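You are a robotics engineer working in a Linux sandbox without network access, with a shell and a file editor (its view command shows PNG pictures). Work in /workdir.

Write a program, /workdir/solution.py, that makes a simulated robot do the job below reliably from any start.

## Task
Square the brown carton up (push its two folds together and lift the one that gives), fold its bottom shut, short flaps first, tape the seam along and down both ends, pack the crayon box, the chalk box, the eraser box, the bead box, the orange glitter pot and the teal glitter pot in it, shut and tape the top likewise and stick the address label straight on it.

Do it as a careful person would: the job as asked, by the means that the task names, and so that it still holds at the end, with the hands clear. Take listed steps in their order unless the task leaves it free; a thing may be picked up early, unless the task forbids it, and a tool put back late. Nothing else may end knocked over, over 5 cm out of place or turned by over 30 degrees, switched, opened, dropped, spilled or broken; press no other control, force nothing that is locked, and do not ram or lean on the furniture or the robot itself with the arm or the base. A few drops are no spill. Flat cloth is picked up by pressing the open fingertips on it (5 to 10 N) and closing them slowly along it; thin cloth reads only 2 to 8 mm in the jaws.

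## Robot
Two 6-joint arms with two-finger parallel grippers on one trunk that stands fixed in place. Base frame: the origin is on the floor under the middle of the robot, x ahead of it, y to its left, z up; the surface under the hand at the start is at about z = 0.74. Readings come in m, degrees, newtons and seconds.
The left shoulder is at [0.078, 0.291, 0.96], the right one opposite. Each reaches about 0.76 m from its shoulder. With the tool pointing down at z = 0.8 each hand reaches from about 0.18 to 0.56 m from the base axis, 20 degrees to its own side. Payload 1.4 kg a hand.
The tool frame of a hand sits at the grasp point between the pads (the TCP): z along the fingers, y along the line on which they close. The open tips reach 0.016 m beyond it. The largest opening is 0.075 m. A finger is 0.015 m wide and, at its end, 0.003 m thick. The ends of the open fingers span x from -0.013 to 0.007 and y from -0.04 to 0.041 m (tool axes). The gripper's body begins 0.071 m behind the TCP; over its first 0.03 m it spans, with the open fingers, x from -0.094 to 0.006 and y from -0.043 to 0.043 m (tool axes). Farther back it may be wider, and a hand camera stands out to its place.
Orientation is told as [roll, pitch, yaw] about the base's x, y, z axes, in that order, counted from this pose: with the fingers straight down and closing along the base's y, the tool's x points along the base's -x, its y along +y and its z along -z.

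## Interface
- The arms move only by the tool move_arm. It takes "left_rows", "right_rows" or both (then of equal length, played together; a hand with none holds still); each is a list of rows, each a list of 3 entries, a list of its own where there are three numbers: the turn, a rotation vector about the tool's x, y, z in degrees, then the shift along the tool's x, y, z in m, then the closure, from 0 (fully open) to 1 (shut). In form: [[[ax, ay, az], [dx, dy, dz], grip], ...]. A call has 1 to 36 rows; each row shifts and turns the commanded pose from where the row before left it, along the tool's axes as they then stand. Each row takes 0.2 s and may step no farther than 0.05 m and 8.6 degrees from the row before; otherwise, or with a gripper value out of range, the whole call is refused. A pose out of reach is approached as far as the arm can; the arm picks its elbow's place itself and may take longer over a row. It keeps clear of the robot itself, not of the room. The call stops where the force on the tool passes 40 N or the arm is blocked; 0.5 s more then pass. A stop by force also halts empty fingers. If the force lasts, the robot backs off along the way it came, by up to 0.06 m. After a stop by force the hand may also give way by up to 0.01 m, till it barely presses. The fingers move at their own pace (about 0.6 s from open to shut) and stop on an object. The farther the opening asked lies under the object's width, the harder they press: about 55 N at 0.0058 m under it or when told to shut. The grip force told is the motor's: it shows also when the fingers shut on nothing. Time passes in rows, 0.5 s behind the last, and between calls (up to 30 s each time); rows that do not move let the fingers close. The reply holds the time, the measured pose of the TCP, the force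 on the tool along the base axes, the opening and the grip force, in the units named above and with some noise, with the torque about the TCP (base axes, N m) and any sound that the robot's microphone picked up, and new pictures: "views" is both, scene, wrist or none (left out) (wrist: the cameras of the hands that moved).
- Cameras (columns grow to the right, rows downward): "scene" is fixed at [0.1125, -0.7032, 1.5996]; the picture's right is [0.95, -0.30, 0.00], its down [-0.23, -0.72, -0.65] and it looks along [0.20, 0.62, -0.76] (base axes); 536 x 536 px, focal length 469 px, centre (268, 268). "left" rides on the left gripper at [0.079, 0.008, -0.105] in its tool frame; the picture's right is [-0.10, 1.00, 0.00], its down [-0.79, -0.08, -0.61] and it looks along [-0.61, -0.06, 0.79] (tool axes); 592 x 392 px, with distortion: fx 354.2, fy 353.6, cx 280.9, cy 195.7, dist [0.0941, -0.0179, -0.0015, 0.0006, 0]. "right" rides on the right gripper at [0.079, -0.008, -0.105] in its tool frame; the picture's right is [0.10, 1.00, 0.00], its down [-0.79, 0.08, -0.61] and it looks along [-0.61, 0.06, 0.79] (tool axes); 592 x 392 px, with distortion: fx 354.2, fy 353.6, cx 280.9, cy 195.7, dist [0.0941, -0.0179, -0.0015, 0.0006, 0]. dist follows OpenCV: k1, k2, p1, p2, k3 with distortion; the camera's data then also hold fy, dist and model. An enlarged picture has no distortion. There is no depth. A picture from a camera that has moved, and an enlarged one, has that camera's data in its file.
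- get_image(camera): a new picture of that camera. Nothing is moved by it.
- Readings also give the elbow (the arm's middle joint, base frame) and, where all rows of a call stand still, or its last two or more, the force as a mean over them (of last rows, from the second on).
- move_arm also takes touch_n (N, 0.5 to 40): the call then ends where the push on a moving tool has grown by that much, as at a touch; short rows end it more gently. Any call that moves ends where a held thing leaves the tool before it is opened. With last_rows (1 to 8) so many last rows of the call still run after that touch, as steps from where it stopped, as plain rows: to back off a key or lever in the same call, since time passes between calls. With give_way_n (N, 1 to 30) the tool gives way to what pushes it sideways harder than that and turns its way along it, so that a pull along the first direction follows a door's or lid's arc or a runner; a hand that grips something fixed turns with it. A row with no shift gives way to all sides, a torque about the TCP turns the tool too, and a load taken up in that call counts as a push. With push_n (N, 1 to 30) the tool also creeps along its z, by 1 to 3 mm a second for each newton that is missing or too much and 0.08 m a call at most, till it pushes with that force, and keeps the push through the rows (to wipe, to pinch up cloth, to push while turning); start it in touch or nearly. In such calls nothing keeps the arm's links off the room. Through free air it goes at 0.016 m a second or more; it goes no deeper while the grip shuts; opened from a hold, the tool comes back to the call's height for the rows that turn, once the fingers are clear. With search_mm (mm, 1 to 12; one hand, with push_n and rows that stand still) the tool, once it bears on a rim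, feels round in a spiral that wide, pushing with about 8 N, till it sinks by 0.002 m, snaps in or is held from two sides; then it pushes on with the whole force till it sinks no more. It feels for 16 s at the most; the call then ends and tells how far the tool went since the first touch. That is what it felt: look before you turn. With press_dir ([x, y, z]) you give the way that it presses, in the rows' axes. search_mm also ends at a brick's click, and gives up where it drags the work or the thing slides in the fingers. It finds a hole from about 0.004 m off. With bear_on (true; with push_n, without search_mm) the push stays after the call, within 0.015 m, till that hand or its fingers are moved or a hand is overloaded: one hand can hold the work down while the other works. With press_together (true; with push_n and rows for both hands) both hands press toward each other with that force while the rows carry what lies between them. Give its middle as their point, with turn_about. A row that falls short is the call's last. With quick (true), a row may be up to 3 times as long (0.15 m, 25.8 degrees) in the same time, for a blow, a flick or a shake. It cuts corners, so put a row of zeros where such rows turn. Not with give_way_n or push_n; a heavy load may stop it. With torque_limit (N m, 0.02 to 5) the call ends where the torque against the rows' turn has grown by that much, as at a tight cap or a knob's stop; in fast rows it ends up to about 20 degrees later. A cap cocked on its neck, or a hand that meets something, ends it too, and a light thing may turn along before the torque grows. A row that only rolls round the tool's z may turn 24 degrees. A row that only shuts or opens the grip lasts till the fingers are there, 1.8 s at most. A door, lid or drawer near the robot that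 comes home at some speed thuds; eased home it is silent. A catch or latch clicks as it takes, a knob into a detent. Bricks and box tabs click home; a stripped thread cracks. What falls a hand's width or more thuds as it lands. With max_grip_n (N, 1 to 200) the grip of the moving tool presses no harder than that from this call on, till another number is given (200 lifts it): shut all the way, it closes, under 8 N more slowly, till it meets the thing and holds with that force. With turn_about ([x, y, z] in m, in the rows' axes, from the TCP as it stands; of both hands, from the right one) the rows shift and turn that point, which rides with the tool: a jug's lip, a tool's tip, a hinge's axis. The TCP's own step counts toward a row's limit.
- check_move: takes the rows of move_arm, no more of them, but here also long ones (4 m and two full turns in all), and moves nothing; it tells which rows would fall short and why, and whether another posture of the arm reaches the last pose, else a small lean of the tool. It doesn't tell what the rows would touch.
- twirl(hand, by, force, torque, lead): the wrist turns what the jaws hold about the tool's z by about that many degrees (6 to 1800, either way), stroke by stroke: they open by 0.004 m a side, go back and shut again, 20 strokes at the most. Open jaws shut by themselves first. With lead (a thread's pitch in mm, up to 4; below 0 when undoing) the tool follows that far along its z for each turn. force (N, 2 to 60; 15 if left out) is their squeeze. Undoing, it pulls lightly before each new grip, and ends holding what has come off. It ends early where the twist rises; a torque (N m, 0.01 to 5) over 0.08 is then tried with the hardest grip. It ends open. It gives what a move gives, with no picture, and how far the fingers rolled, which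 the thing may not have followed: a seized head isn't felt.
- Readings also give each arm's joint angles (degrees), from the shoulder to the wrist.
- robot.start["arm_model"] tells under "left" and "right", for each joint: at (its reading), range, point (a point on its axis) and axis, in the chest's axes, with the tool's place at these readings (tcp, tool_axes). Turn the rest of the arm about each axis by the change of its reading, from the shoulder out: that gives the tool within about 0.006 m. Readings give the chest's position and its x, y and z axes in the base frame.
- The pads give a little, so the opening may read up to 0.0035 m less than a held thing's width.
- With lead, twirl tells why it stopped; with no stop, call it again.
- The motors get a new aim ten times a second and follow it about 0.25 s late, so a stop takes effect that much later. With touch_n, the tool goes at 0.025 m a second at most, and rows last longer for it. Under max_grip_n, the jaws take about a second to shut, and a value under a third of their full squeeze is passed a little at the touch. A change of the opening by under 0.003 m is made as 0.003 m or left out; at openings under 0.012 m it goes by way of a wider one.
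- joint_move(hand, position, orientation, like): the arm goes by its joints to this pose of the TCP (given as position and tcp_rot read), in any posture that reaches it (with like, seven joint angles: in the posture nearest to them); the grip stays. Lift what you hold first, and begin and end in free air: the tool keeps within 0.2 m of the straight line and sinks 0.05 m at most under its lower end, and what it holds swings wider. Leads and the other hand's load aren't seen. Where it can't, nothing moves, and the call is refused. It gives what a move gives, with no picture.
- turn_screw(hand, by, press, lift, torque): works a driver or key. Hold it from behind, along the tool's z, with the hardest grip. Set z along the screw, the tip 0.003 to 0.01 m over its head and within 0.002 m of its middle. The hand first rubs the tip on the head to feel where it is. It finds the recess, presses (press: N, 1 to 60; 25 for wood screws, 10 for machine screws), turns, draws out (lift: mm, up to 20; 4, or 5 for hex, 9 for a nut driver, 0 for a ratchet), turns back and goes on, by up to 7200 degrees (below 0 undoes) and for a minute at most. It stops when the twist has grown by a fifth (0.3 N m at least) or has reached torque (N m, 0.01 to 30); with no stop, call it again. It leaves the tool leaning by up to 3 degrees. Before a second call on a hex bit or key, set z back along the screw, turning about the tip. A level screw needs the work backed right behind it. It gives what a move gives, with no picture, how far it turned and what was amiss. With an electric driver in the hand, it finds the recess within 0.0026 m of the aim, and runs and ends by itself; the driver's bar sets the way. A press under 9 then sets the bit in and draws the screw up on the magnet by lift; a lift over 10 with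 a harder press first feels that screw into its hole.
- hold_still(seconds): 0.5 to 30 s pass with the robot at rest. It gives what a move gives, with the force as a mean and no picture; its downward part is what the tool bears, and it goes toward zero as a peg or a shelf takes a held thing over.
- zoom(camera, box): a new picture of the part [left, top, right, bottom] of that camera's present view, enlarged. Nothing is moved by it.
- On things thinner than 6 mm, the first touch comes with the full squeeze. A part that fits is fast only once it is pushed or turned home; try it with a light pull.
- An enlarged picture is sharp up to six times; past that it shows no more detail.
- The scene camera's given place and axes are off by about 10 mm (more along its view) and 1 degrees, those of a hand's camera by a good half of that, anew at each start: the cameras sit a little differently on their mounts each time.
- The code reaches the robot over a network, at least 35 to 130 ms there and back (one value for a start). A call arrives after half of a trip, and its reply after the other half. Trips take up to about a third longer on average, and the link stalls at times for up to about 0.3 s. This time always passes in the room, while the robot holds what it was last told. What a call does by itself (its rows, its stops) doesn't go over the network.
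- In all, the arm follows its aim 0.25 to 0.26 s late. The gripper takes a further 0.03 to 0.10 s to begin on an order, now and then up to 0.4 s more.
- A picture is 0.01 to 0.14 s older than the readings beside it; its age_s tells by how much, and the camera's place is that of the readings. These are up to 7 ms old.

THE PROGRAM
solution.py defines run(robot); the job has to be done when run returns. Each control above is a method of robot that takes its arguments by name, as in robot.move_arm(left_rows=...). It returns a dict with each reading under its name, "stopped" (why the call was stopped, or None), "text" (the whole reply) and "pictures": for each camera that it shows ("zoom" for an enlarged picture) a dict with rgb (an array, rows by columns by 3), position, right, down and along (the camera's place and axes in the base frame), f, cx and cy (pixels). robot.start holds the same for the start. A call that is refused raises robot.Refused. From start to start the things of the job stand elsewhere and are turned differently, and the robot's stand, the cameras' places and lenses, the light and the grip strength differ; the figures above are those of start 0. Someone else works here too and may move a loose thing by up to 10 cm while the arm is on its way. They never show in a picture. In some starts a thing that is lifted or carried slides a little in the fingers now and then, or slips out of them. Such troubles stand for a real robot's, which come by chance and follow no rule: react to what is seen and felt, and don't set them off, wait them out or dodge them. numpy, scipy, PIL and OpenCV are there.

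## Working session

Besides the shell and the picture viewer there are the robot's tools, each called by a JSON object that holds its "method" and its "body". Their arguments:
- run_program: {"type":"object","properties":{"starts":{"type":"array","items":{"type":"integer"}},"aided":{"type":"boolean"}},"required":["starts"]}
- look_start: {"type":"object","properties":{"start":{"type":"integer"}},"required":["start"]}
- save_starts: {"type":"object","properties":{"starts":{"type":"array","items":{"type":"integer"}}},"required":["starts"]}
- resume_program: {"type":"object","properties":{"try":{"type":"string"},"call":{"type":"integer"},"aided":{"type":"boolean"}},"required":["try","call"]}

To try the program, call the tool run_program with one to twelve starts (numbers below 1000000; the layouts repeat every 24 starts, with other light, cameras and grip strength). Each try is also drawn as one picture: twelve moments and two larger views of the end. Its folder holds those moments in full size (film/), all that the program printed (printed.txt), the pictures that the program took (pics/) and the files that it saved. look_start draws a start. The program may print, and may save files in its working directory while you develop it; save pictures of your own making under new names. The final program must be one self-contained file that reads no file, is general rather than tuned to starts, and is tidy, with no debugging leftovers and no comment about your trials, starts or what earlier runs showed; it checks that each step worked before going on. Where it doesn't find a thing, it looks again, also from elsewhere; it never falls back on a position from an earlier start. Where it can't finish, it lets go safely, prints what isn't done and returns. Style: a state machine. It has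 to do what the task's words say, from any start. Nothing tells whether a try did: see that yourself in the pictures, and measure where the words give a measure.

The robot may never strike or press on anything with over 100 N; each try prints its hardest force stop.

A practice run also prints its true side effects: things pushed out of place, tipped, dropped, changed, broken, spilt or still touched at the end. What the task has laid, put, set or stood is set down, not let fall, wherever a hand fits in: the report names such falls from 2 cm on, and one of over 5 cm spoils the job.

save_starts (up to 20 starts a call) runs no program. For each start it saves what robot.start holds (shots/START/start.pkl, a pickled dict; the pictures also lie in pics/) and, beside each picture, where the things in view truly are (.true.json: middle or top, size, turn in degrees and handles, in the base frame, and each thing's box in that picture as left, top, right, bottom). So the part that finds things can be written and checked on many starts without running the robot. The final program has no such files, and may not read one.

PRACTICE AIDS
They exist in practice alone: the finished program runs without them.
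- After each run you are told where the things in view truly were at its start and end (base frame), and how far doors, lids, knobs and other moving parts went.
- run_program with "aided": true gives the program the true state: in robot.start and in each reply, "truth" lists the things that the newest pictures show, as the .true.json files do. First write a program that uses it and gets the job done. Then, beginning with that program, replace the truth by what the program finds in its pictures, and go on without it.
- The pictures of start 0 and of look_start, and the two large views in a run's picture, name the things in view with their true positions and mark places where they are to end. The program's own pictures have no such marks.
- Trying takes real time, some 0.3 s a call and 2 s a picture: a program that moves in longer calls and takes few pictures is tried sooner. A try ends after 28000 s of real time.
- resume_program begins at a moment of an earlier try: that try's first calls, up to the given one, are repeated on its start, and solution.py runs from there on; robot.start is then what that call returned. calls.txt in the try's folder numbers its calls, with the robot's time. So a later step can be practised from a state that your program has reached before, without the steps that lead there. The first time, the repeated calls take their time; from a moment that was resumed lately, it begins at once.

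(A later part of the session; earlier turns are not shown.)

```bash
cd /workdir; cat src/a_head.py src/b_arm.py src/d_body.py
```

```text
"""Erect, tape, pack, close and label a carton with two soft arms.

The job is a state machine (class Job). The arms first calibrate themselves on the flat carton.
Lengths are in metres, angles in degrees, places in the robot's base frame.
"""
import re
from collections import Counter, namedtuple

import cv2
import numpy as np
from scipy import ndimage
from scipy.optimize import least_squares
from scipy.spatial.transform import Rotation, Slerp

X, Y, Z = np.eye(3)
HANDS = ("left", "right")
SIDE = {"left": 1.0, "right": -1.0}
TABLE = 0.74


class Trouble(Exception):
    """A step did not work and could not be put right."""


# ---------------------------------------------------------------- geometry

def vec(*numbers):
    return np.array(numbers, float)


def norm(v):
    return float(np.linalg.norm(v))


def unit(v):
    return np.asarray(v, float) / (np.linalg.norm(v, axis=-1, keepdims=True) + 1e-12)


def dot(a, b):
    return (a * b).sum(-1)


def sin(degrees):
    return np.sin(np.radians(degrees))


def cos(degrees):
    return np.cos(np.radians(degrees))


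def angle_of(x, y):
    return np.degrees(np.arctan2(y, x))


def heading(v):
    return float(angle_of(v[0], v[1]))


def wrap(angle, period=360.0):
    return (angle + period / 2) % period - period / 2


def rot(axis, degrees):
    x, y, z = unit(axis)
    cross = np.array([[0, -z, y], [z, 0, -x], [-y, x, 0]])
    return np.eye(3) + sin(degrees) * cross + (1 - cos(degrees)) * cross @ cross


def rotvec(R):
    return np.degrees(Rotation.from_matrix(R).as_rotvec())


def from_rotvec(v):
    return rot(v, norm(v))


def axes(z, x=None, y=None):
    """Right-handed axes from the z axis and a hint for one of the others."""
    z = unit(z)
    y = unit(np.cross(z, x)) if x is not None else unit(np.asarray(y, float) - np.dot(y, z) * z)
    return np.column_stack([np.cross(y, z), y, z])


class Pose(namedtuple("Pose", "p R")):
    """A place and a turn. `a @ b` chains poses, `a @ points` maps points out of the frame."""

    def __matmul__(self, other):
        if isinstance(other, Pose):
            return Pose(self.p + self.R @ other.p, self.R @ other.R)
        return self.p + np.asarray(other, float) @ self.R.T

    def inverse(self):
        return Pose(-self.R.T @ self.p, self.R.T)

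    def local(self, points):
        return (np.asarray(points, float) - self.p) @ self.R

    def shifted(self, by):
        return Pose(self.p + by, self.R)

    def turned(self, R, about):
        return Pose(about + R @ (self.p - about), R @ self.R)

    def toward(self, other, part):
        turn = from_rotvec(part * rotvec(self.R.T @ other.R))
        return Pose(self.p + part * (other.p - self.p), self.R @ turn)

    @property
    def yaw(self):
        return heading(self.R[:, 0])


def stack(poses):
    return Pose(np.array([pose.p for pose in poses]), np.array([pose.R for pose in poses]))


def level(x, y, z, yaw):
    return Pose(vec(x, y, z), rot(Z, yaw))


Block = namedtuple("Block", "pose half")


def block(frame, low, high):
    """The box between two corners of a frame."""
    low, high = np.asarray(low, float), np.asarray(high, float)
    return Block(Pose(frame @ ((low + high) / 2), frame.R), np.abs(high - low) / 2)


def moved(box, frame):
    return Block(frame @ box.pose, box.half)


def distance_to(box, points):
    beyond = np.abs(box.pose.local(points)) - box.half
    return np.linalg.norm(np.maximum(beyond, 0), axis=-1) + np.minimum(beyond.max(-1), 0)


def corners_of(box):
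    return box.pose @ (vec(*[(x, y, z) for x in (-1, 1) for y in (-1, 1) for z in (-1, 1)]) * box.half)


def gap(box, others):
    """The least distance between the corners of one box and the others, or theirs and it."""
    return min(distance_to(a, corners_of(b)).min() for other in others for a, b in ((box, other), (other, box)))


def near(frame, other, distance, turn):
    return norm((frame.p - other.p)[:2]) < distance and abs(wrap(frame.yaw - other.yaw)) < turn


def inside(corners, points):
    """How far points lie inside a convex outline."""
    sides = unit(np.roll(corners, -1, 0) - corners)
    return dot(points[..., None, :2] - corners, sides[:, ::-1] * vec(-1, 1)).min(-1)


BASE = level(0, 0, 0, 0)


# ---------------------------------------------------------------- the arms

DOWN = np.diag([-1.0, 1.0, -1.0])
TIP = vec(-0.003, 0, 0.016)
WIDEST = 0.075
LIMITS = vec((-148, 173), (-88, 118), (2, 175), (-88, 88), (2, 178), (-118, 118))
FRICTION = vec(0.25, 1.05, 0.9, 1.05, 0.95, 0.9)
WIND_UP = 0.075
STIFFNESS = np.radians(vec(80, 80, 80, 10, 10, 10))

# An arm's errors: joint zeros, shift and tilt of its foot, sag of four joints under their load,
# shift and tilt of its camera. The usual values, and how far they may lie from them.
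USUAL_ERRORS = vec(0, 0, .3, 1.2, .8, 0, .006, 0, 0, 0, -.8, 0, .06, .04, .45, .9, 0, 0, 0, 0, 0, 0)
ERROR_SPREAD = vec(.3, .8, .6, 1.5, 1.5, 6, .006, .005, .005, .5, .6, .3, .06, .08, .2, .4,
                   .005, .005, .005, .45, .45, .45)

# Balls that cover the hand, in the tool's axes: x, y, z, radius.
FINGER_BALLS = vec((-.003, .002, .008, .008), (-.002, .004, -.008, .008), (-.017, .004, -.009, .008),
                   (-.005, .008, -.026, .011), (-.029, .007, -.028, .011), (-.008, .012, -.05, .014),
                   (-.042, .011, -.045, .013), (-.063, .011, -.055, .012), (-.082, .011, -.061, .011))
TIP_BALLS = [9, 10, 11, 18, 19, 20]
PALM_BALLS = vec(*[(x, y, -.086, .017) for x in (-.009, -.044, -.079) for y in (-.031, 0, .031)],
                 (-.044, 0, -.125, .036), (-.082, 0, -.118, .018), (.018, 0, -.122, .011),
                 (.046, 0, -.12, .011), (.082, 0, -.116, .021))


def chain(hand, q):
    """Tool places, tool axes, points along the links and joint loads for rows of joint angles."""
    s = SIDE[hand]
    q = np.atleast_2d(q)[:, :, None]
    out = cos(q[:, 0]) * X - s * sin(q[:, 0]) * Y
    across = np.cross(Z, out)

    def pitched(angle):
        return cos(angle) * out - sin(angle) * Z, sin(angle) * out + cos(angle) * Z

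    shoulder = vec(.06, .3 * s, .96) + .02 * out
    elbow = shoulder + .264 * pitched(q[:, 1])[1]
    ahead, above = pitched(q[:, 1] + q[:, 2] - 90)
    wrist = elbow + .245 * ahead + .06 * above
    link, up = pitched(q[:, 1] + q[:, 2] + q[:, 3] - 90)
    knuckle = wrist + .074 * link
    swing, roll = s * (q[:, 4] - 90), -s * q[:, 5]
    z = cos(swing) * link + sin(swing) * across
    side = cos(swing) * across - sin(swing) * link
    x = sin(roll) * side - cos(roll) * up
    p = knuckle + .1663 * z + .044 * x
    masses = [(1, 1.47, (shoulder + elbow) / 2), (2, .98, (elbow + wrist) / 2),
              (3, .47, .3 * wrist + .7 * knuckle), (4, 1.0, knuckle + .052 * z)]
    joints = [(1, shoulder, across), (2, elbow, across), (3, wrist, across), (4, knuckle, s * up)]
    loads = [sum((np.cross(middle - at, -9.81 * mass * Z) * axis).sum(1)
                 for link_number, mass, middle in masses if link_number >= number)
             for number, at, axis in joints]
    links = [shoulder, elbow, elbow + .06 * above, wrist, knuckle, knuckle + .055 * up]
    return p, np.stack([x, np.cross(z, x), z], -1), np.stack(links, 1), np.stack(loads, 1)


def joint_angles(hand, pose):
    """The joint angles (elbow up) of one or many tool poses; beyond reach the elbow leaves its range."""
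    s = SIDE[hand]
    x, z = pose.R[..., 0], pose.R[..., 2]
    knuckle = pose.p - .1663 * z - .044 * x - vec(.06, .3 * s, .96)
    out = unit(knuckle * vec(1, 1, 0))
    across = np.cross(Z, out)
    link = unit(z - dot(z, across)[..., None] * across)
    wrist = knuckle - .074 * link - .02 * out
    upper, fore = .264, np.hypot(.245, .06)
    span = (dot(wrist, wrist) - upper ** 2 - fore ** 2) / (2 * upper * fore)
    bend = np.degrees(np.arccos(np.clip(span, -1, 1)))
    q2 = angle_of(wrist[..., 2], dot(wrist, out)) - angle_of(upper + fore * cos(bend), fore * sin(bend))
    q3 = bend + angle_of(.245, .06) - 100 * np.maximum(span - 1, 0)
    q4 = wrap(angle_of(dot(link, out), -link[..., 2]) - q2 - q3 + 90)
    q5 = 90 + s * angle_of(dot(z, link), dot(z, across))
    under = np.cross(across, link)
    q6 = -s * angle_of(dot(under, x), dot(np.cross(under, x), z))
    return np.stack([-s * angle_of(out[..., 0], out[..., 1]), q2, q3, q4, q5, q6], -1)


def levers(hand, q, point):
    """Joint torques (rows) for a newton along each base axis (columns) at a point of the tool."""
    p, R, _, _ = chain(hand, q + .01 * np.vstack([np.zeros(6), np.eye(6)]))
    places = p + R @ point
    return (places[1:] - places[0]) / np.radians(.01)


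def room_in_joints(q):
    """Degrees left to the nearest joint stop, to a straight elbow or to a locked wrist."""
    q = np.asarray(q)
    stops = np.minimum(q - LIMITS[:, 0], LIMITS[:, 1] - q).min(-1)
    return np.minimum(stops, np.minimum((q[..., 2] - 24) / 2, 78 - np.abs(q[..., 4] - 90)))


def foot_error(hand, errors):
    foot, tilt = vec(.06, .3 * SIDE[hand], .919), from_rotvec(errors[9:12])
    return Pose(foot - tilt @ foot + errors[6:9], tilt)


def joint_errors(hand, q, errors):
    return errors[:6] + np.pad(errors[12:16] * chain(hand, q)[3], ((0, 0), (1, 1)))


def true_chain(hand, q, errors):
    """Where the tool and the links really are at these motor angles."""
    p, R, links, _ = chain(hand, q + joint_errors(hand, q, errors))
    foot = foot_error(hand, errors)
    return foot @ p, foot.R @ R, foot @ links


def read_pose(reply, hand):
    turn = Rotation.from_euler("xyz", reply[hand + "_tcp_rot"], degrees=True).as_matrix()
    return Pose(np.array(reply[hand + "_position"], float), turn @ DOWN)


def pointing(toward, tilt, roll=0.0):
    """Tool axes: straight down, then tilted so that the fingers point toward a heading, then rolled."""
    return rot(Z, toward) @ rot(Y, -tilt) @ DOWN @ rot(Z, roll)


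def tip_at(point, R):
    """The tool pose that puts the middle between the fingertips at a point."""
    return Pose(np.asarray(point, float) - R @ TIP, R)


def drawn_back(pose, distance):
    return pose.shifted(-distance * pose.R[:, 2])


def closure(width):
    return float(np.clip(1 - width / WIDEST, 0, 1))


class Arm:
    """One arm: its calibration, its last readings and what it was last told."""

    def __init__(self, hand, reply):
        self.hand = hand
        self.errors = USUAL_ERRORS.copy()
        self.sent = read_pose(reply, hand)
        self.q = self.aim = joint_angles(hand, self.sent)
        self.lead = self.bias = np.zeros(6)
        self.force = np.zeros(3)
        self.carry()
        self.width = reply[hand + "_gripper_width"]
        self.grip = closure(self.width)
        picture = reply["pictures"][hand]
        self.mount = self.sent.inverse() @ Camera(picture).pose

    def read(self, reply):
        self.q = joint_angles(self.hand, read_pose(reply, self.hand))
        self.width = reply[self.hand + "_gripper_width"]

    def carry(self, held=None, balls=np.zeros((0, 4)), weight=0.0, weight_at=np.zeros(3)):
        """Note what the hand holds: its frame in the tool's axes, balls that cover it and its weight."""
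        frame = BASE if held is None else held
        self.held, self.load = held, np.c_[frame @ balls[:, :3], balls[:, 3]]
        self.weight, self.weight_at, self.presses_at = weight, frame @ weight_at, TIP

    @property
    def pinching(self):
        return self.grip == 1 and self.width > .0012

    def pose_at(self, q):
        p, R, _ = true_chain(self.hand, q, self.errors)
        return Pose(p[0], R[0])

    @property
    def strain(self):
        """How far each motor is behind its command."""
        return self.aim + self.lead + self.bias - self.q

    def bias_for(self, q, force):
        """How far beyond these angles the soft motors must be sent to bear the load and press."""
        if not self.weight and not force.any():
            return np.zeros(6)
        return (levers(self.hand, q, self.presses_at) @ force
                + levers(self.hand, q, self.weight_at)[:, 2] * self.weight) / STIFFNESS

    def force_for(self, deflection):
        """The force at the pressing point that best explains so much give in the motors."""
        per_newton = levers(self.hand, self.q, self.presses_at) / STIFFNESS[:, None]
        return np.linalg.lstsq(per_newton / FRICTION[:, None], deflection / FRICTION, rcond=None)[0]

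    @property
    def felt(self):
        """The force with which the hand presses."""
        return self.force_for(self.strain - self.bias_for(self.q, np.zeros(3)))

    @property
    def wanting(self):
        """The further force that would bring the hand to its aim."""
        return self.force_for(self.aim - self.q + WIND_UP * self.strain)

    @property
    def pose(self):
        return self.pose_at(self.q - WIND_UP * self.strain)

    @property
    def aimed(self):
        return self.pose_at(self.aim)

    @property
    def tip(self):
        return self.pose @ TIP

    def angles(self, pose):
        """The motor angles that really bring the tool to a pose, or to each of a stack of poses."""
        foot = foot_error(self.hand, self.errors).inverse()
        q = joint_angles(self.hand, Pose(foot @ pose.p, foot.R @ pose.R))
        return q - joint_errors(self.hand, q.reshape(-1, 6), self.errors).reshape(q.shape)

    def room(self, *poses):
        return float(room_in_joints(self.angles(stack(poses))).min())

    def balls(self, q, width=None):
        """Middles (rows by balls by 3) and radii of balls that cover the arm and its load."""
        p, R, links = true_chain(self.hand, q, self.errors)
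        finger = FINGER_BALLS + vec(0, (self.width if width is None else width) / 2, 0, 0)
        tool = np.vstack([finger, finger * vec(1, -1, 1, 1), PALM_BALLS, self.load])
        spots = [(0, 1, .5, .05), (0, 1, .8, .05), (1, 2, .3, .06), (2, 3, .25, .04), (2, 3, .5, .04),
                 (2, 3, .75, .04), (2, 3, 1, .045), (3, 4, 1, .038), (4, 5, 1, .04)]
        along = np.stack([links[:, a] + part * (links[:, b] - links[:, a]) for a, b, part, _ in spots], 1)
        middles = np.concatenate([along, p[:, None] + np.einsum("nij,kj->nki", R, tool[:, :3])], 1)
        return middles, np.r_[[spot[3] for spot in spots], tool[:, 3]]


# ---------------------------------------------------------------- moving and looking

STAND = block(BASE, (-.16, -.44, .5), (.16, .44, .935))
MAST = block(BASE, (-.16, -.05, .8), (-.03, .05, 1.7))
CLUTTER = block(BASE, (.15, -1, .5), (1.2, 1, .80))
PARK = {"left": Pose(vec(.24, .56, .95), rot(Z, 40) @ DOWN), "right": Pose(vec(.13, -.6, .95), rot(Z, -62) @ DOWN)}
TABLE_TOP = block(BASE, (.15, -1, .5), (1.2, 1, TABLE))
ELBOW_ROOM, FREE_AIR = .025, .022
FREE = np.zeros(3)
SIGHT = unit(vec(0, -.15, 1))
ATTITUDES = np.array([pointing(toward, tilt, roll) for toward in range(-120, 121, 20) for tilt in (12, 24, 36, 48, 60, 72)
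                      for roll in range(-180, 180, 30)])


def crowding(rooms, enough=18):
    """The cost of the poses on a way (last axis) that have less than enough room."""
< truncated lines 402-516 >
... - 1):
                raise Trouble(f"the {hand} arm cannot reach")
        self.play(paths, **options)

    def settle(self, *hands, within=.0015, tries=3):
        """In free air, work off what friction and load have left of the way."""
        for _ in range(tries):
            paths = {}
            for arm in (self.arms[hand] for hand in hands):
                pose, aimed = arm.pose, arm.aimed
                if norm(pose.p - aimed.p) + .002 * norm(rotvec(pose.R.T @ aimed.R)) > within + .001:
                    short = arm.aim - arm.q + WIND_UP * arm.strain
                    way = np.sign(short)
                    enough = np.maximum(way * arm.lead + np.abs(short), np.minimum(
                        .85 * FRICTION, way * arm.strain + 1.7 * FRICTION))
                    arm.lead = np.where(np.abs(short) > .12, way * np.minimum(enough, 4 + arm.weight), arm.lead)
                    paths[arm.hand] = [(arm.aim, arm.grip, arm.force)] * 2
            if not paths:
                return
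            self.play(paths)

    def bear(self, hand, way, most=5.0, speed=.06):
        """Go through (pose, force) steps against something that yields, pressing harder where the hand lags."""
        more = np.zeros(3)
        for pose, force in way:
            self.move(**{hand: (pose, force + more)}, speed=speed)
            more = more + .7 * self.arms[hand].wanting
            more *= min(1, most / (norm(more) + 1e-9))

    def shut(self, hand, force=200):
        """Close the jaws with at most this force, and wait until they are at rest."""
        for _ in range(4):
            before = self.arms[hand].width
            self.move(**{hand: [1] * 3}, max_grip_n=force)
            if before - self.arms[hand].width < .001:
                return

    def wait(self, seconds):
        self.read(self.robot.hold_still(seconds=seconds))

    def clearance(self, hand, q, obstacles, partner=None, width=None, touched=()):
        """For each row of motor angles, the least distance of the arm and its load from things.

        Only the fingertips may meet what is `touched`; `partner` is the other arm's motor angles."""
        middles, radii = self.arms[hand].balls(q, width)
        gaps = [(distance_to(box, middles) - radii).min(1) for box in obstacles]
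        gaps += [np.delete(distance_to(box, middles) - radii, TIP_BALLS, 1).min(1) + .004 for box in touched]
        slim = np.minimum(radii[4:], .022)
        gaps += [(distance_to(box, middles[:, 4:]) - slim).min(1) for box in (STAND, MAST)]
        own = np.linalg.norm(middles[:, 9:, None] - middles[:, None, :3], axis=-1)
        gaps.append((own - radii[9:, None] - radii[:3]).min((1, 2)) - .04)
        if partner is not None:
            theirs, their_radii = self.other(hand).balls(partner)
            apart = np.linalg.norm(middles[:, :, None] - theirs[0], axis=-1)
            gaps.append((apart - radii[:, None] - their_radii).min((1, 2)) - ELBOW_ROOM)
        return np.min(gaps, 0)

    def ease(self, hand, poses, obstacles=(), **more):
        """For a stack of poses: the room at each, in degrees or millimetres, whichever is less."""
        q = self.arms[hand].angles(poses)
        room = room_in_joints(q)
        hopeful = room > -5
        if hopeful.any():
            room[hopeful] = np.minimum(room[hopeful], 1000 * self.clearance(hand, q[hopeful], obstacles, **more) + 5)
        return room

    def easiest(self, hand, ways, obstacles=(), **more):
        """For ways of equally many poses: the least room on each."""
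        poses = stack([pose for way in ways for pose in way])
        return self.ease(hand, poses, obstacles, **more).reshape(len(ways), -1).min(1)

    def attitude(self, hand, points, obstacles, touched, partners, enough=18):
        """The tool axes with the most room for shut fingertips at these points, wherever the other arm is."""
        rooms = [self.ease(hand, tip_at(point, ATTITUDES), obstacles, width=0, touched=touched) for point in points]
        chosen = np.argsort(-np.min(rooms, 0))[:250]
        rooms = [room[chosen] for room in rooms] + [
            self.ease(hand, tip_at(point, ATTITUDES[chosen]), width=0, partner=q) for q in partners for point in points[1:]]
        best = np.argmin(crowding(np.transpose(rooms), enough) + 30 * ATTITUDES[chosen, 2, 2])
        log("  attitude", hand, ints(np.array(rooms)[:, best]), ints(100 * ATTITUDES[chosen[best], :, 2]))
        return ATTITUDES[chosen[best]]

    def rooms(self, hand, points, obstacles, touched):
        """The room for shut fingertips at each point (rows) in each attitude; `touched` has a list for each point."""
        return np.array([self.ease(hand, tip_at(point, ATTITUDES), obstacles, width=0, touched=there)
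                         for point, there in zip(points, touched)])

    @property
    def outlines(self):
        """What a hand in free air keeps away from."""
        return [CLUTTER, *(getattr(thing, "hull", thing) for thing in self.things.values())]

    @property
    def surroundings(self):
        """All things but the carton."""
        return [thing for name, thing in self.things.items() if name != "carton"]

    @property
    def solids(self):
        """The same in detail, for a hand that is in among it."""
        return [TABLE_TOP, *(part for thing in self.things.values() for part in getattr(thing, "panels", [thing]))]

    def way_out(self, hand, q, width=None):
        """Motor angles of a short straight way from these angles into free air."""
        arm, more = self.arms[hand], dict(partner=self.other(hand).q, width=width)
        if self.clearance(hand, q[None], self.outlines, **more)[0] > FREE_AIR:
            return q[None]
        pose, count = arm.pose_at(q), 1500
        mix, scatter, length = self.random.uniform((0, 0, .015), (1, 1, .2), (count, 3)).T[:, :, None]
        shift = length * unit(mix * Z - (1 - mix) * pose.R[:, 2] + .5 * scatter * self.random.normal(size=(count, 3)))
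        turn = 2.5 * length * scatter * self.random.normal(size=(count, 3))

        def angles(chosen, parts):
            R = Rotation.from_rotvec((turn[chosen, None] * parts[:, None] ** 2).reshape(-1, 3)).as_matrix()
            tips = pose @ TIP + (shift[chosen, None] * parts[:, None]).reshape(-1, 3)
            return arm.angles(tip_at(tips, R @ pose.R))

        least_room = min(3.0, room_in_joints(q))
        ends = angles(np.arange(count), np.ones(1))
        lack = np.maximum(FREE_AIR - self.clearance(hand, ends, self.outlines, **more),
                          .01 * (least_room - room_in_joints(ends))).clip(0)
        cost = length[:, 0] + .1 * np.linalg.norm(turn, axis=1) + 20 * lack
        chosen, parts = np.argsort(cost)[:160], np.linspace(0, 1, 11)
        ways = angles(chosen, parts)
        gaps = self.clearance(hand, ways, self.solids, **more).reshape(len(chosen), -1)
        wanted = np.minimum(.015, gaps[:, :1] + .25 * length[chosen] * parts)
        lack = np.maximum(wanted - gaps, .01 * (least_room - room_in_joints(ways).reshape(gaps.shape))).max(1)
        best = np.argmin(cost[chosen] + 20 * lack)
        if lack[best] > .004 or cost[chosen[best]] > .25: log("way_out", hand, "lack %.3f cost %.2f start %.3f" % (lack[best], cost[chosen[best]], gaps[0, 0]))
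        return ways.reshape(len(chosen), -1, 6)[best]

    def route(self, hand, start, goal, width=None):
        """Motor angles of a way through free air: straight, or by one or two stops."""
        more = dict(obstacles=self.outlines, partner=self.other(hand).q, width=width)
        ends = np.array([start, goal])
        at_ends = self.clearance(hand, ends, **more) - .003
        room = min(3.0, *room_in_joints(ends))

        def shortfall(stops):
            q = np.vstack([np.linspace(a, b, int(np.abs(b - a).max() / 2.5) + 2) for a, b in zip(stops, stops[1:])])
            wanted = np.minimum(.03, (at_ends + .0007 * np.abs(q[:, None] - ends).max(-1)).min(1))
            return max((wanted - self.clearance(hand, q, **more)).max(), .01 * (room - room_in_joints(q).min()))

        ways = [[start, goal]]
        for k in range(400):
            spread = vec(20, 22, 22, 25, 18, 10) * (.2 + k / 200)
            parts = [self.random.uniform(.15, .85)] if k % 2 else [.15, .85]
            lifted = spread * (self.random.normal(size=6) - vec(0, .7, .2, .3, 0, 0))
            ways.append([start] + [start + part * (goal - start) + lifted
                                   + .4 * spread * self.random.normal(size=6) for part in parts] + [goal])
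        ways.sort(key=lambda stops: sum(norm((b - a) * vec(2, 2, 2, 1, 1, .5)) for a, b in zip(stops, stops[1:])))
        best, least = None, np.inf
        for k in range(1200):
            stops = ways[k] if k < len(ways) else [start, *(
                stop + 5 * self.random.normal(size=6) for stop in (best if len(best) > 2 else ways[1])[1:-1]), goal]
            lack = shortfall(stops)
            if lack < least:
                best, least = stops, lack
            if least <= .00001 * k:
                return best
        raise Trouble(f"no free way for the {hand} arm")

    def leave(self, hand):
        """Draw the hand out from among things."""
        self.follow(hand, [(self.way_out(hand, self.arms[hand].aim), .45, self.arms[hand].grip)])

    def travel(self, hand, pose, grip=None, pace=1.0):
        """Go to a pose through free air, round whatever is in the way."""
        arm = self.arms[hand]
        goal = arm.angles(pose)
        if room_in_joints(goal) < -3:
            raise Trouble(f"the {hand} arm cannot reach")
        width = None if grip is None else WIDEST * (1 - grip)
        out, into = self.way_out(hand, arm.aim), self.way_out(hand, goal, width)[::-1]
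        across = self.route(hand, out[-1], into[0], None if grip is None else max(width, arm.width))
        grip = arm.grip if grip is None else grip
        self.follow(hand, [(out, .45, arm.grip), (np.array(across), pace, grip), (into, .45, grip)])

    def follow(self, hand, legs):
        """Run legs of (stops, pace, grip), straight in the motors' angles from stop to stop."""
        path = []
        for stops, pace, grip in legs:
            if len(stops) < 2:
                continue
            q = np.vstack([np.linspace(a, b, 12, endpoint=False) for a, b in zip(stops, stops[1:])] + [stops[-1]])
            p, R, _, _ = chain(hand, q)
            turns = Rotation.from_matrix(R[:-1].transpose(0, 2, 1) @ R[1:]).magnitude()
            rows = np.max([np.linalg.norm(np.diff(p, axis=0), axis=1) / .042, np.degrees(turns) / 7.5,
                           np.abs(np.diff(q, axis=0)).max(1) / 11], 0) / pace
            rows = np.r_[0, np.cumsum(rows)]
            times = np.r_[np.linspace(0, rows[-1], int(rows[-1]) + 2)[1:], rows[-1]]
            path += [(vec(*(np.interp(t, rows, joint) for joint in q.T)), grip, FREE) for t in times]
        if path:
            self.play({hand: path})

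    def approach(self, hand, pose, grip=None, back=.05):
        """Travel to where a straight run along the fingers leads to the pose."""
        self.travel(hand, drawn_back(pose, back), grip)
        self.settle(hand)

    def park(self, *hands):
        for hand in hands:
            if norm(self.arms[hand].aimed.p - PARK[hand].p) > .03:
                self.travel(hand, PARK[hand])

    def eye(self, hand):
        """The true pose of a hand's camera in the tool's axes."""
        arm = self.arms[hand]
        return Pose(arm.mount.p + arm.errors[16:19], from_rotvec(arm.errors[19:22]) @ arm.mount.R)

    def picture(self, name, box=None):
        """A picture, or an enlarged part of one, in the table's usual colours and with the camera's true pose."""
        if box is None:
            camera = Camera(self.robot.get_image(camera=name)["pictures"][name])
        else:
            camera = Camera(self.robot.zoom(camera=name, box=[int(side) for side in box])["pictures"]["zoom"])
        gains = colour_gains(camera.rgb)
        if gains is not None:
            self.gains[name] = gains
        camera.rgb = camera.rgb * self.gains[name].astype(np.float32)
        camera.pose = self.scene_error @ camera.pose if name == "scene" else self.arms[name].pose @ self.eye(name)
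        for arm in self.arms.values():
            middles, radii = arm.balls(arm.q[None])
            camera.hide(middles[0], radii)
        return camera

    def look(self, around, size=.25):
        """The scene camera's picture, enlarged round a point."""
        seen = self.scene.placed(self.scene_error @ self.scene.pose)
        rows, columns = seen.clear.shape
        half = min(seen.f[0] * size / norm(around - seen.pose.p), rows / 2 - 1)
        u, v = np.clip(seen.project(around), half, vec(columns, rows) - half - 1)
        return self.picture("scene", (u - half, v - half, u + half, v + half))

    def overview(self):
        """The scene camera's whole picture at twice its size, pieced together from four."""
        v, u = (side // 2 for side in self.scene.clear.shape)
        pieces = [[self.picture("scene", (left, top, left + u, top + v)) for left in (0, u)] for top in (0, v)]
        camera = pieces[0][0]
        camera.rgb, camera.clear = (np.vstack([np.hstack([getattr(piece, part) for piece in row]) for row in pieces])
                                    for part in ("rgb", "clear"))
        return camera

    def viewpoint(self, hand, target, distance, R):
        """The tool pose with these axes whose camera has the target over the fingertips."""
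        return Pose(target - R @ (self.eye(hand) @ (distance * SIGHT)), R)

    def lookout(self, hand, target, distance, side=Z):
        """The tool pose from which a hand's camera sees a target, from as near to one side as the arm easily gets."""
        arm, poses = self.arms[hand], self.viewpoint(hand, target, distance, ATTITUDES)
        rooms = self.ease(hand, poses, self.outlines, partner=self.other(hand).q)
        best = np.argmin(crowding(rooms[:, None], 28) + 300 * ATTITUDES @ self.eye(hand).R @ SIGHT @ unit(side)
                         + .15 * np.abs(arm.angles(poses) - arm.aim).sum(1))
        return Pose(poses.p[best], poses.R[best])

    def view(self, hand, target, distance=.28, side=Z):
        self.travel(hand, self.lookout(hand, target, distance, side))
        self.wait(.5)
        return self.picture(hand)

    @property
    def idle(self):
        """The hands that neither hold nor press anything."""
        return [hand for hand, arm in self.arms.items() if arm.held is None and not arm.pinching and not arm.force.any()]

    def unblock(self, points):
        """Park the idle hands that hide some of these points from the scene camera."""
        eye = self.scene.pose.p
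        for hand in self.idle:
            middles, radii = self.arms[hand].balls(self.arms[hand].q[None])
            if (np.linalg.norm(np.cross(unit(points - eye)[:, None], middles[0] - eye), axis=-1) < radii).any(1).mean() > .08:
                self.park(hand)
```

```bash
cd /workdir; sed -n 1,135p src/d_body.py
```

```text
# ---------------------------------------------------------------- moving and looking

STAND = block(BASE, (-.16, -.44, .5), (.16, .44, .935))
MAST = block(BASE, (-.16, -.05, .8), (-.03, .05, 1.7))
CLUTTER = block(BASE, (.15, -1, .5), (1.2, 1, .80))
PARK = {"left": Pose(vec(.24, .56, .95), rot(Z, 40) @ DOWN), "right": Pose(vec(.13, -.6, .95), rot(Z, -62) @ DOWN)}
TABLE_TOP = block(BASE, (.15, -1, .5), (1.2, 1, TABLE))
ELBOW_ROOM, FREE_AIR = .025, .022
FREE = np.zeros(3)
SIGHT = unit(vec(0, -.15, 1))
ATTITUDES = np.array([pointing(toward, tilt, roll) for toward in range(-120, 121, 20) for tilt in (12, 24, 36, 48, 60, 72)
                      for roll in range(-180, 180, 30)])


def crowding(rooms, enough=18):
    """The cost of the poses on a way (last axis) that have less than enough room."""
    return (np.maximum(enough - rooms, 0) ** 2).sum(-1)


def smoothest(rooms, costs=0.0):
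    """One attitude for each row of rooms, with room in each and little turning between them."""
    turns = np.degrees(np.arccos(np.clip((np.einsum("aij,bij->ab", ATTITUDES, ATTITUDES) - 1) / 2, -1, 1)))
    total, choices = 30 * ATTITUDES[:, 2, 2], []
    for cost in crowding(rooms[:, :, None]) + costs:
        steps = total + .04 * turns ** 2
        choices.append(steps.argmin(1))
        total = steps.min(1) + cost
    chosen = [total.argmin()]
    for choice in choices[:0:-1]:
        chosen.insert(0, choice[chosen[0]])
    log("  attitudes", ints([r[c] for r, c in zip(rooms, chosen)]), ints(100 * ATTITUDES[chosen[0], :, 2]), ints(100 * ATTITUDES[chosen[-1], :, 2]))
    return ATTITUDES[chosen]


class Body:
    """Both arms and the cameras, worked in true coordinates."""

    def __init__(self, robot):
        self.robot = robot
        self.arms = {hand: Arm(hand, robot.start) for hand in HANDS}
        self.left, self.right = self.arms["left"], self.arms["right"]
        self.scene = Camera(robot.start["pictures"]["scene"])
        self.scene_error = BASE
        self.gains = {name: np.ones(3) for name in HANDS + ("scene",)}
        self.things = {}
        self.random = np.random.default_rng(1)

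    def read(self, reply):
        for arm in self.arms.values():
            arm.read(reply)
        return reply

    def other(self, hand):
        return self.right if hand == "left" else self.left

    def play(self, paths, **options):
        """Run rows of (motor angles, grip, force) for one or both hands.

        Each joint is told a little more than wanted, to make up for its friction."""
        count = max(len(path) for path in paths.values())
        commands = {hand: [] for hand in paths}
        for hand, path in paths.items():
            arm = self.arms[hand]
            aim, lead = arm.aim, arm.lead
            for q, grip, force in list(path) + [path[-1]] * (count - len(path)):
                pushed = np.clip(lead + 4 * (q - aim), np.minimum(lead, -FRICTION), np.maximum(lead, FRICTION))
                aim, lead, bias = q, pushed, arm.bias_for(q, force)
                p, R, _, _ = chain(hand, np.clip(aim + lead + bias, LIMITS[:, 0] + .5, LIMITS[:, 1] - .5))
                commands[hand].append((Pose(p[0], R[0]), grip, aim, lead, bias, force))
        steps, origins = {hand: [] for hand in paths}, []
        for k in range(count):
            spans = {hand: (commands[hand][k - 1][0] if k else self.arms[hand].sent, commands[hand][k][0])
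                     for hand in paths}
            parts = int(max(max(norm(b.p - a.p) / .0495, norm(rotvec(a.R.T @ b.R)) / 8.5)
                            for a, b in spans.values())) + 1
            origins += [k] * parts
            for hand, (a, b) in spans.items():
                steps[hand] += [(a.toward(b, (n + 1) / parts),) + commands[hand][k][1:] for n in range(parts)]
        for first in range(0, len(origins), 36):
            stopped = self.send({hand: rows[first:first + 36] for hand, rows in steps.items()}, options)
            if stopped:
                emptied = re.search(r"row (\d+).*the held thing left", stopped)
                if not emptied or any(self.arms[hand].held and self.arms[hand].width < .01 for hand in paths):
                    raise Trouble(stopped[:100])
                done = origins[min(first + int(emptied.group(1)), len(origins)) - 1]
                return self.play({hand: path[min(done, len(path) - 1):] for hand, path in paths.items()}, **options)

    def send(self, steps, options):
        """One call of the robot; gives the reason if it ended early."""
        arguments = dict(options)
        for hand, rows in steps.items():
            arm = self.arms[hand]
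            arguments[hand + "_rows"] = []
            for pose, arm.grip, arm.aim, arm.lead, arm.bias, arm.force in rows:
                step = arm.sent.inverse() @ pose
                arguments[hand + "_rows"].append([rotvec(step.R).tolist(), step.p.tolist(), float(arm.grip)])
                arm.sent = pose
        reply = self.read(self.robot.move_arm(**arguments))
        stopped = reply["stopped"] or ("out of reach" if "out of reach" in reply["text"] else None)
        if stopped:
            for hand in steps:
                arm = self.arms[hand]
                arm.sent, arm.aim, arm.force = read_pose(reply, hand), arm.q, np.zeros(3)
                arm.lead = arm.bias = np.zeros(6)
        return stopped

    def move(self, left=None, right=None, speed=.15, spin=35, **options):
        """Take the hands through poses in straight lines, in step with each other.

        An entry is a pose, a grip, a force to press with, or a tuple of these."""
        ways = {hand: way if isinstance(way, list) else [way]
                for hand, way in (("left", left), ("right", right)) if way is not None}
        paths = {hand: [] for hand in ways}
        now = {hand: [self.arms[hand].aimed, self.arms[hand].grip, self.arms[hand].force] for hand in ways}
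        for k in range(max(len(way) for way in ways.values())):
            goals = {hand: list(now[hand]) for hand in ways}
            for hand, way in ways.items():
                entry = way[min(k, len(way) - 1)]
                for part in entry if type(entry) is tuple else [entry]:
                    goals[hand][0 if isinstance(part, Pose) else 1 + np.ndim(part)] = part
            rows = int(max(max(norm(goals[hand][0].p - now[hand][0].p) / speed,
                               norm(rotvec(now[hand][0].R.T @ goals[hand][0].R)) / spin,
                               norm(goals[hand][2] - now[hand][2]) / 12)
                           for hand in ways) * 5 - 1e-3) + 1
            for hand, (goal, grip, force) in goals.items():
                start, _, before = now[hand]
                paths[hand] += [(self.arms[hand].angles(start.toward(goal, part)), grip,
                                 before + part * (force - before)) for part in np.arange(1, rows + 1) / rows]
            now = goals
        for hand, path in paths.items():
            if room_in_joints([row[0] for row in path]).min() < min(-3, room_in_joints(self.arms[hand].aim) - 1):
                raise Trouble(f"the {hand} arm cannot reach")
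        self.play(paths, **options)
```

```bash
cd /workdir; cat src/f_carton.py src/g2_flaps.py
```

```text
# ---------------------------------------------------------------- the opened carton

LONG, SHORT, FLAP, SKIN = .2135, .1535, .075, .0018
NEAR, FAR, RIGHT, LEFT = range(4)
HINGE_HEIGHT = (.0425, .0425, .0465, .0465)
HALF_WIDTH = (SHORT / 2, SHORT / 2, LONG / 2, LONG / 2)
SLIT = .0035


class Carton(namedtuple("Carton", "pose corner upper lower")):
    """The carton about its middle: x along the long walls, z toward the flaps being worked on.

    `corner` is the angle between its walls. `upper` and `lower` hold the angles of the flaps at the
    two ends (0 open, 90 shut), named as they stand for taping: the short ones NEAR and FAR, then
    the long ones RIGHT and LEFT."""

    def hinge(self, side, end=1):
        """A flap's hinge: x points into the carton, z along the open flap."""
        across = SHORT / 2 * vec(cos(self.corner), sin(self.corner), 0)
        place, yaw = [(-LONG / 2 * X, self.corner - 90), (LONG / 2 * X, self.corner + 90),
                      (-across, 90), (across, -90)][side]
        turn = rot(Z, yaw) if end > 0 else rot(Z, yaw) @ rot(X, 180)
        return self.pose @ Pose(place + end * HINGE_HEIGHT[side] * Z, turn)

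    def flap_frame(self, side, end=1, angle=None):
        angle = (self.upper if end > 0 else self.lower)[side] if angle is None else angle
        return self.hinge(side, end) @ Pose(np.zeros(3), rot(Y, angle))

    def flap(self, side, end=1, angle=None):
        half = HALF_WIDTH[side] - SLIT
        return block(self.flap_frame(side, end, angle), (-SKIN, -half, 0), (SKIN, half, FLAP))

    def flaps_up(self, but):
        """The upper flaps that still stand, but for one."""
        return [self.flap(side) for side in range(4) if side != but and self.upper[side] < 80]

    def wall(self, side):
        half = HALF_WIDTH[side]
        return block(self.hinge(side), (-SKIN, -half, -2 * HINGE_HEIGHT[side]), (SKIN, half, 0))

    @property
    def walls(self):
        return [self.wall(side) for side in range(4)]

    @property
    def panels(self):
        return self.walls + [self.flap(side, end) for end in (1, -1) for side in range(4)]

    @property
    def hull(self):
        """The smallest box along its own axes that holds it."""
        points = self.pose.local(np.vstack([corners_of(panel) for panel in self.panels]))
        return block(self.pose, points.min(0), points.max(0))

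    def on_flap(self, side, angle, radius=.055, along=0.0):
        """Where a fingertip is when it bears on the outside of an upper flap."""
        return self.flap_frame(side, 1, angle) @ vec(-.004, along, radius)

    def folded(self, sides, angle):
        return self._replace(upper=tuple(angle if side in sides else was for side, was in enumerate(self.upper)))


OPEN, SHUT = (0.0,) * 4, (90.0,) * 4


def standing(x, y, yaw, corner=90.0, upper=OPEN, lower=OPEN):
    """The carton standing on its lower flaps, open or shut."""
    height = HINGE_HEIGHT[LEFT] + (FLAP if lower == OPEN else SKIN)
    return Carton(level(x, y, TABLE + height, yaw), corner, upper, lower)


# ---------------------------------------------------------------- folding flaps
#
# The empty carton is so light that a push from the side tips or drags it. So a flap is either pinched
# and turned, or pressed from above with the slanted edge of the shut fingers (the claw).

Key = namedtuple("Key", "angle lean width radius centred", defaults=(False,))
TOE, BALL, ARCH, HEEL = vec((-.0105, 0, .016), (-.025, 0, -.012), (-.064, 0, -.043), (-.091, 0, -.052))
SPAN = (.07, -62, 1)
STANCES = [(y / 1000, skew, swing) for y in range(-20, 21, 5) for skew in range(0, 25, 3) for swing in range(-15, 11, 5)]


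def astride(carton, side, hold, key):
    """The tool pose whose outer fingertip lies on a flap at the key's angle, or whose jaws are centred on it.

    A hold is the place along the hinge, the hand's skew along the hinge and which way round it is."""
    along, skew, flip = hold
    R = carton.flap_frame(side, 1, key.lean).R
    point = carton.flap_frame(side, 1, key.angle) @ vec(-SKIN, along, key.radius)
    return tip_at(point + R[:, 0] * (SKIN if key.centred else max(key.width / 2, SKIN)),
                  R @ axes(vec(0, sin(skew), -cos(skew)), y=flip * X))


def holds(low, high):
    return [(along / 100, skew, flip) for along in range(low, high + 1) for skew in range(-64, 65, 4) for flip in (1, -1)]


def clear_of(angle, width=.045):
    return Key(angle, angle, width, .09, True)


def pinch_keys(start, *angles, radius=.045):
    return [clear_of(start), Key(start, start, .045, radius, True)] + [Key(a, a, 0, radius) for a in angles]


def best_hold(body, hand, side, keys, cartons, options, partners=(None,)):
    """The hold with the most room for all keys, and its poses. The last carton and partner go on to the end."""
    cartons, partners = (list(given) + [given[-1]] * len(keys) for given in (cartons, partners))
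    rooms = np.transpose([body.ease(hand, stack([astride(carton, side, hold, key) for hold in options]),
                                    [TABLE_TOP] + carton.flaps_up(side), width=key.width, partner=partner)
                          for key, carton, partner in zip(keys, cartons, partners)])
    best = np.argmin(crowding(rooms) + [.2 * abs(skew) + 200 * abs(along) for along, skew, _ in options])
    log("  hold", hand, "NFRL"[side], options[best], ints(rooms[best]))
    return options[best], [astride(carton, side, options[best], key) for key, carton in zip(keys, cartons)]


def claw(carton, side, stance, angle, radius, part, tilt):
    """The tool pose that lays a part of the claw on a short flap, the toe toward the near end."""
    y, skew, swing = stance
    point = carton.flap_frame(side, 1, angle) @ vec(-SKIN, 0, radius) + y * carton.pose.R[:, 1]
    skew = skew + 170 * max(point[2] - carton.hinge(side).p[2], 0) + .25 * (40 - tilt)
    R = carton.pose.R @ rot(Z, swing) @ rot(X, skew) @ pointing(180, tilt, 180)
    return Pose(point - R @ part, R)


def far_keys(start, *ends):
    return ([(start, FLAP + .02, ARCH, 40)] + [(a, FLAP, ARCH, 40) for a in np.linspace(start, max(68, start + 6), 4)]
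            + [(angle, radius, HEEL, 40) for angle, radius in ends])


def near_keys(start):
    return ([(start, FLAP + .02, BALL, 30)] + [(a, FLAP, BALL, 30) for a in np.linspace(start, max(45, start + 6), 4)]
            + [(max(62, start + 12), .047, TOE, 30), (80, .047, TOE, 26), (92, .047, TOE, 22)])


def best_stance(body, carton, side, keys, obstacles, liking=lambda stance: 0, partner=None):
    ways = [[claw(carton, side, stance, *key) for key in keys] for stance in STANCES]
    rooms = body.ease("right", stack([pose for way in ways for pose in way]), obstacles, width=0, partner=partner)
    rooms = rooms.reshape(len(ways), -1)
    best = np.argmin(crowding(rooms) + [liking(o) + .5 * o[1] + .3 * abs(o[2]) for o in STANCES])
    log("  stance", "NF"[side], STANCES[best], ints(rooms[best]))
    return STANCES[best], ways[best]


def press_flap(body, carton, side, keys, way):
    """Lead the claw from above a short flap down onto it, mostly downward so that the table holds the carton."""
    def force(angle):
        lean = np.clip(90 - angle, 0, 15)
        return min(3 / sin(max(angle, 0) + lean), 7) * (sin(lean) * carton.hinge(side).R[:, 0] - cos(lean) * Z)

    body.right.presses_at = BALL if side == NEAR else ARCH
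    body.approach("right", way[0], 1, 0)
    body.move(right=way[1], speed=.06)
    body.bear("right", [(pose, force(key[0])) for pose, key in zip(way[2:], keys[2:])])


def lean_far_flap(body, carton, shapes=()):
    """Pinch the far flap and lean it in.

    With shapes, the left hand pinches the left flap, both hands first lead the tube through these, and the left holds on."""
    count, cartons = len(shapes), [carton, carton, *shapes]
    keys = pinch_keys(carton.upper[FAR], *[0] * count, 25, 55) + [Key(28, 28, .045, .045, True), clear_of(28)]
    _, right = best_hold(body, "right", FAR, keys, cartons, holds(-4, 4))
    body.approach("right", right[0], closure(.045), 0)
    body.move(right=[right[1], 1, 1, 1, 1], speed=.08)
    if shapes:
        partners = body.right.angles(stack([right[1], *right[1:]]))
        keys = pinch_keys(carton.upper[LEFT], *[0] * (count + 4), radius=.057)
        _, left = best_hold(body, "left", LEFT, keys, cartons, holds(-9, -5), partners)
        body.approach("left", left[0], closure(.045), 0)
        body.move(left=[left[1], 1, 1, 1, 1], speed=.08); dbg("both")
        body.move(left[2:2 + count], right[2:2 + count], speed=.06, spin=20); dbg("squared")
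    body.move(right=[(right[-4], -1.5 * Z), right[-3], (right[-2], FREE)] + [closure(.045)] * 3 + [right[-1]], speed=.08, spin=30)


def truing_shapes(carton, goal):
    """The tube on its way to the goal: sheared beyond square, the more the more it has sprung back, and then square."""
    beyond = np.clip(90 + 1.5 * (90 - carton.corner), 60, 128)
    return [goal._replace(pose=goal.pose.turned(rot(Z, .7 * (90 - corner)), goal.pose.p), corner=corner)
            for corner in (90, (90 + beyond) / 2, beyond, (90 + beyond) / 2, 90)]


def crease_far_flap(body, carton):
    """Bend the far flap so far in that it stays between the long ones and keeps the tube square."""
    keys = far_keys(carton.upper[FAR], (90, .05), (108, .05))
    stance, way = best_stance(body, carton, FAR, keys, carton.flaps_up(FAR), partner=body.left.q)
    press_flap(body, carton, FAR, keys, way)
    body.move(right=[(claw(carton, FAR, stance, 75, .05, HEEL, 40), FREE), way[2], way[0]], speed=.1)


class Folding:
    """The plan for shutting the upper flaps, and its steps."""

    def __init__(self, body, carton):
        self.carton = carton
        self.shorts_down = carton.folded([NEAR, FAR], 90)
        self.one_down = self.shorts_down.folded([LEFT], 90)
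        longs = [carton.flap(LEFT), carton.flap(RIGHT)]
        self.foot_keys = far_keys(carton.upper[FAR], (90, .046), (96, .045), (97, .052))
        stance, self.foot = best_stance(body, carton, FAR, self.foot_keys, longs, lambda o: 4000 * o[0] - 2 * o[2])
        self.lift = [claw(carton, FAR, stance, *key, 40)
                     for key in ((80, .05, HEEL), (45, FLAP, ARCH), (25, FLAP + .035, ARCH))]
        self.toe_keys = near_keys(carton.upper[NEAR])
        _, self.toe = best_stance(body, carton, NEAR, self.toe_keys, longs, lambda o: 4000 * o[0])
        q = body.right.angles(stack([self.toe[-1], self.foot[-1], self.lift[-1]]))

        keys = pinch_keys(carton.upper[LEFT], 15, 33, 52, 69) + [clear_of(69, .02)]
        hold, self.turn = best_hold(body, "left", LEFT, keys, [self.shorts_down], holds(-9, -7), q[[0, 1, 1, 1, 2]])
        self.fork = [astride(carton, LEFT, (along,) + hold[1:], Key(0, 0, .035, radius, True))
                     for along, radius in ((-.078, .05), (-.07, .012), (-.068, -.006))]

        keys = pinch_keys(carton.upper[RIGHT], 20, 45, 65) + [Key(35, 35, .03, .045, True), clear_of(35)]
        _, self.lean = best_hold(body, "left", RIGHT, keys, [self.one_down], holds(5, 9))
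        self.span = [astride(carton, RIGHT, SPAN, Key(angle, 0, .07, radius))
                     for angle, radius in ((20, .056), (45, .055), (70, .048), (90, .041))]
        pin = [carton.on_flap(LEFT, angle, radius, .06) for angle, radius in ((69, .048), (90, .04))]
        partners = body.left.angles(stack([*self.turn[5:], self.lean[1], self.lean[4], self.span[0], self.span[-1]]))
        R = body.attitude("right", [pin[0] + .03 * Z, *pin], [carton.flap(RIGHT), carton.flap(RIGHT, 1, 45)],
                          [self.one_down.flap(LEFT)], partners)
        self.pin = [tip_at(point, R) for point in pin]

    def short_flaps(self, body):
        """The right claw folds the near flap, a left finger takes it over, and the claw then stands on both."""
        press_flap(body, self.carton, NEAR, self.toe_keys, self.toe); dbg("near")
        body.things["carton"] = self.carton.folded([NEAR], 90)
        body.approach("left", self.turn[0], closure(.035), 0)
        body.move([self.fork[0], (self.fork[1], -1 * Z), (self.fork[2], -5 * Z)], speed=.06)
        body.move(right=[(self.toe[-2].shifted(.015 * Z), FREE), self.toe[3]], speed=.1)
        press_flap(body, self.carton, FAR, self.foot_keys[:-1], self.foot[:-1]); dbg("toe")
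        body.right.presses_at = (TOE + HEEL) / 2
        body.move((self.turn[1], FREE), (self.foot[-1], -5 * Z), speed=.08); dbg("foot")

    def left_flap(self, body):
        """The left hand turns the left flap over the short ones, and a right fingertip pins it."""
        body.move(left=[1, 1, 1, 1, self.turn[2], (self.turn[3], -2 * Z)], speed=.05, spin=25)
        body.move(right=[(pose, FREE) for pose in self.lift], speed=.08, spin=25)
        body.bear("left", [(pose, -3 * Z) for pose in self.turn[4:6]]); dbg("68")
        body.things["carton"] = self.shorts_down.folded([LEFT], 69)
        body.right.presses_at = TIP
        body.approach("right", self.pin[0].shifted(.03 * Z), 1, 0); arms("above")
        body.move(right=(self.pin[0], -5 * Z), speed=.06); dbg("on")
        body.move(left=[(closure(.02), FREE)] * 2 + [self.turn[6], drawn_back(self.turn[6], .02)], speed=.08); dbg("out")
        body.move(right=(self.pin[1], -6 * Z), speed=.04); arms("flat")
        body.move(right=-12 * Z); dbg("pinned")
        body.things["carton"] = self.one_down

    def right_flap(self, body):
        """The left hand leans the right flap in, presses it down and holds both long flaps with its open jaws."""
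        body.approach("left", self.lean[0], closure(.045), 0)
        body.move(left=[self.lean[1], 1, 1, 1, 1, *self.lean[2:6], *[closure(.045)] * 3, self.lean[6]], speed=.08, spin=30)
        body.things["carton"] = self.one_down.folded([RIGHT], 32); dbg("leaned")
        body.approach("left", self.span[0].shifted(.04 * Z), closure(.07), 0)
        pushes = [force * self.carton.flap_frame(RIGHT, 1, angle).R[:, 0] for angle, force in ((20, 0), (45, 1), (70, 4), (90, 4))]
        body.move(left=[*zip(self.span, pushes), -14 * Z], speed=.06); dbg("both")
        body.things["carton"] = self.one_down.folded([RIGHT], 90)
        body.move(right=[FREE, body.right.aimed.shifted(.04 * Z)], speed=.1)
```

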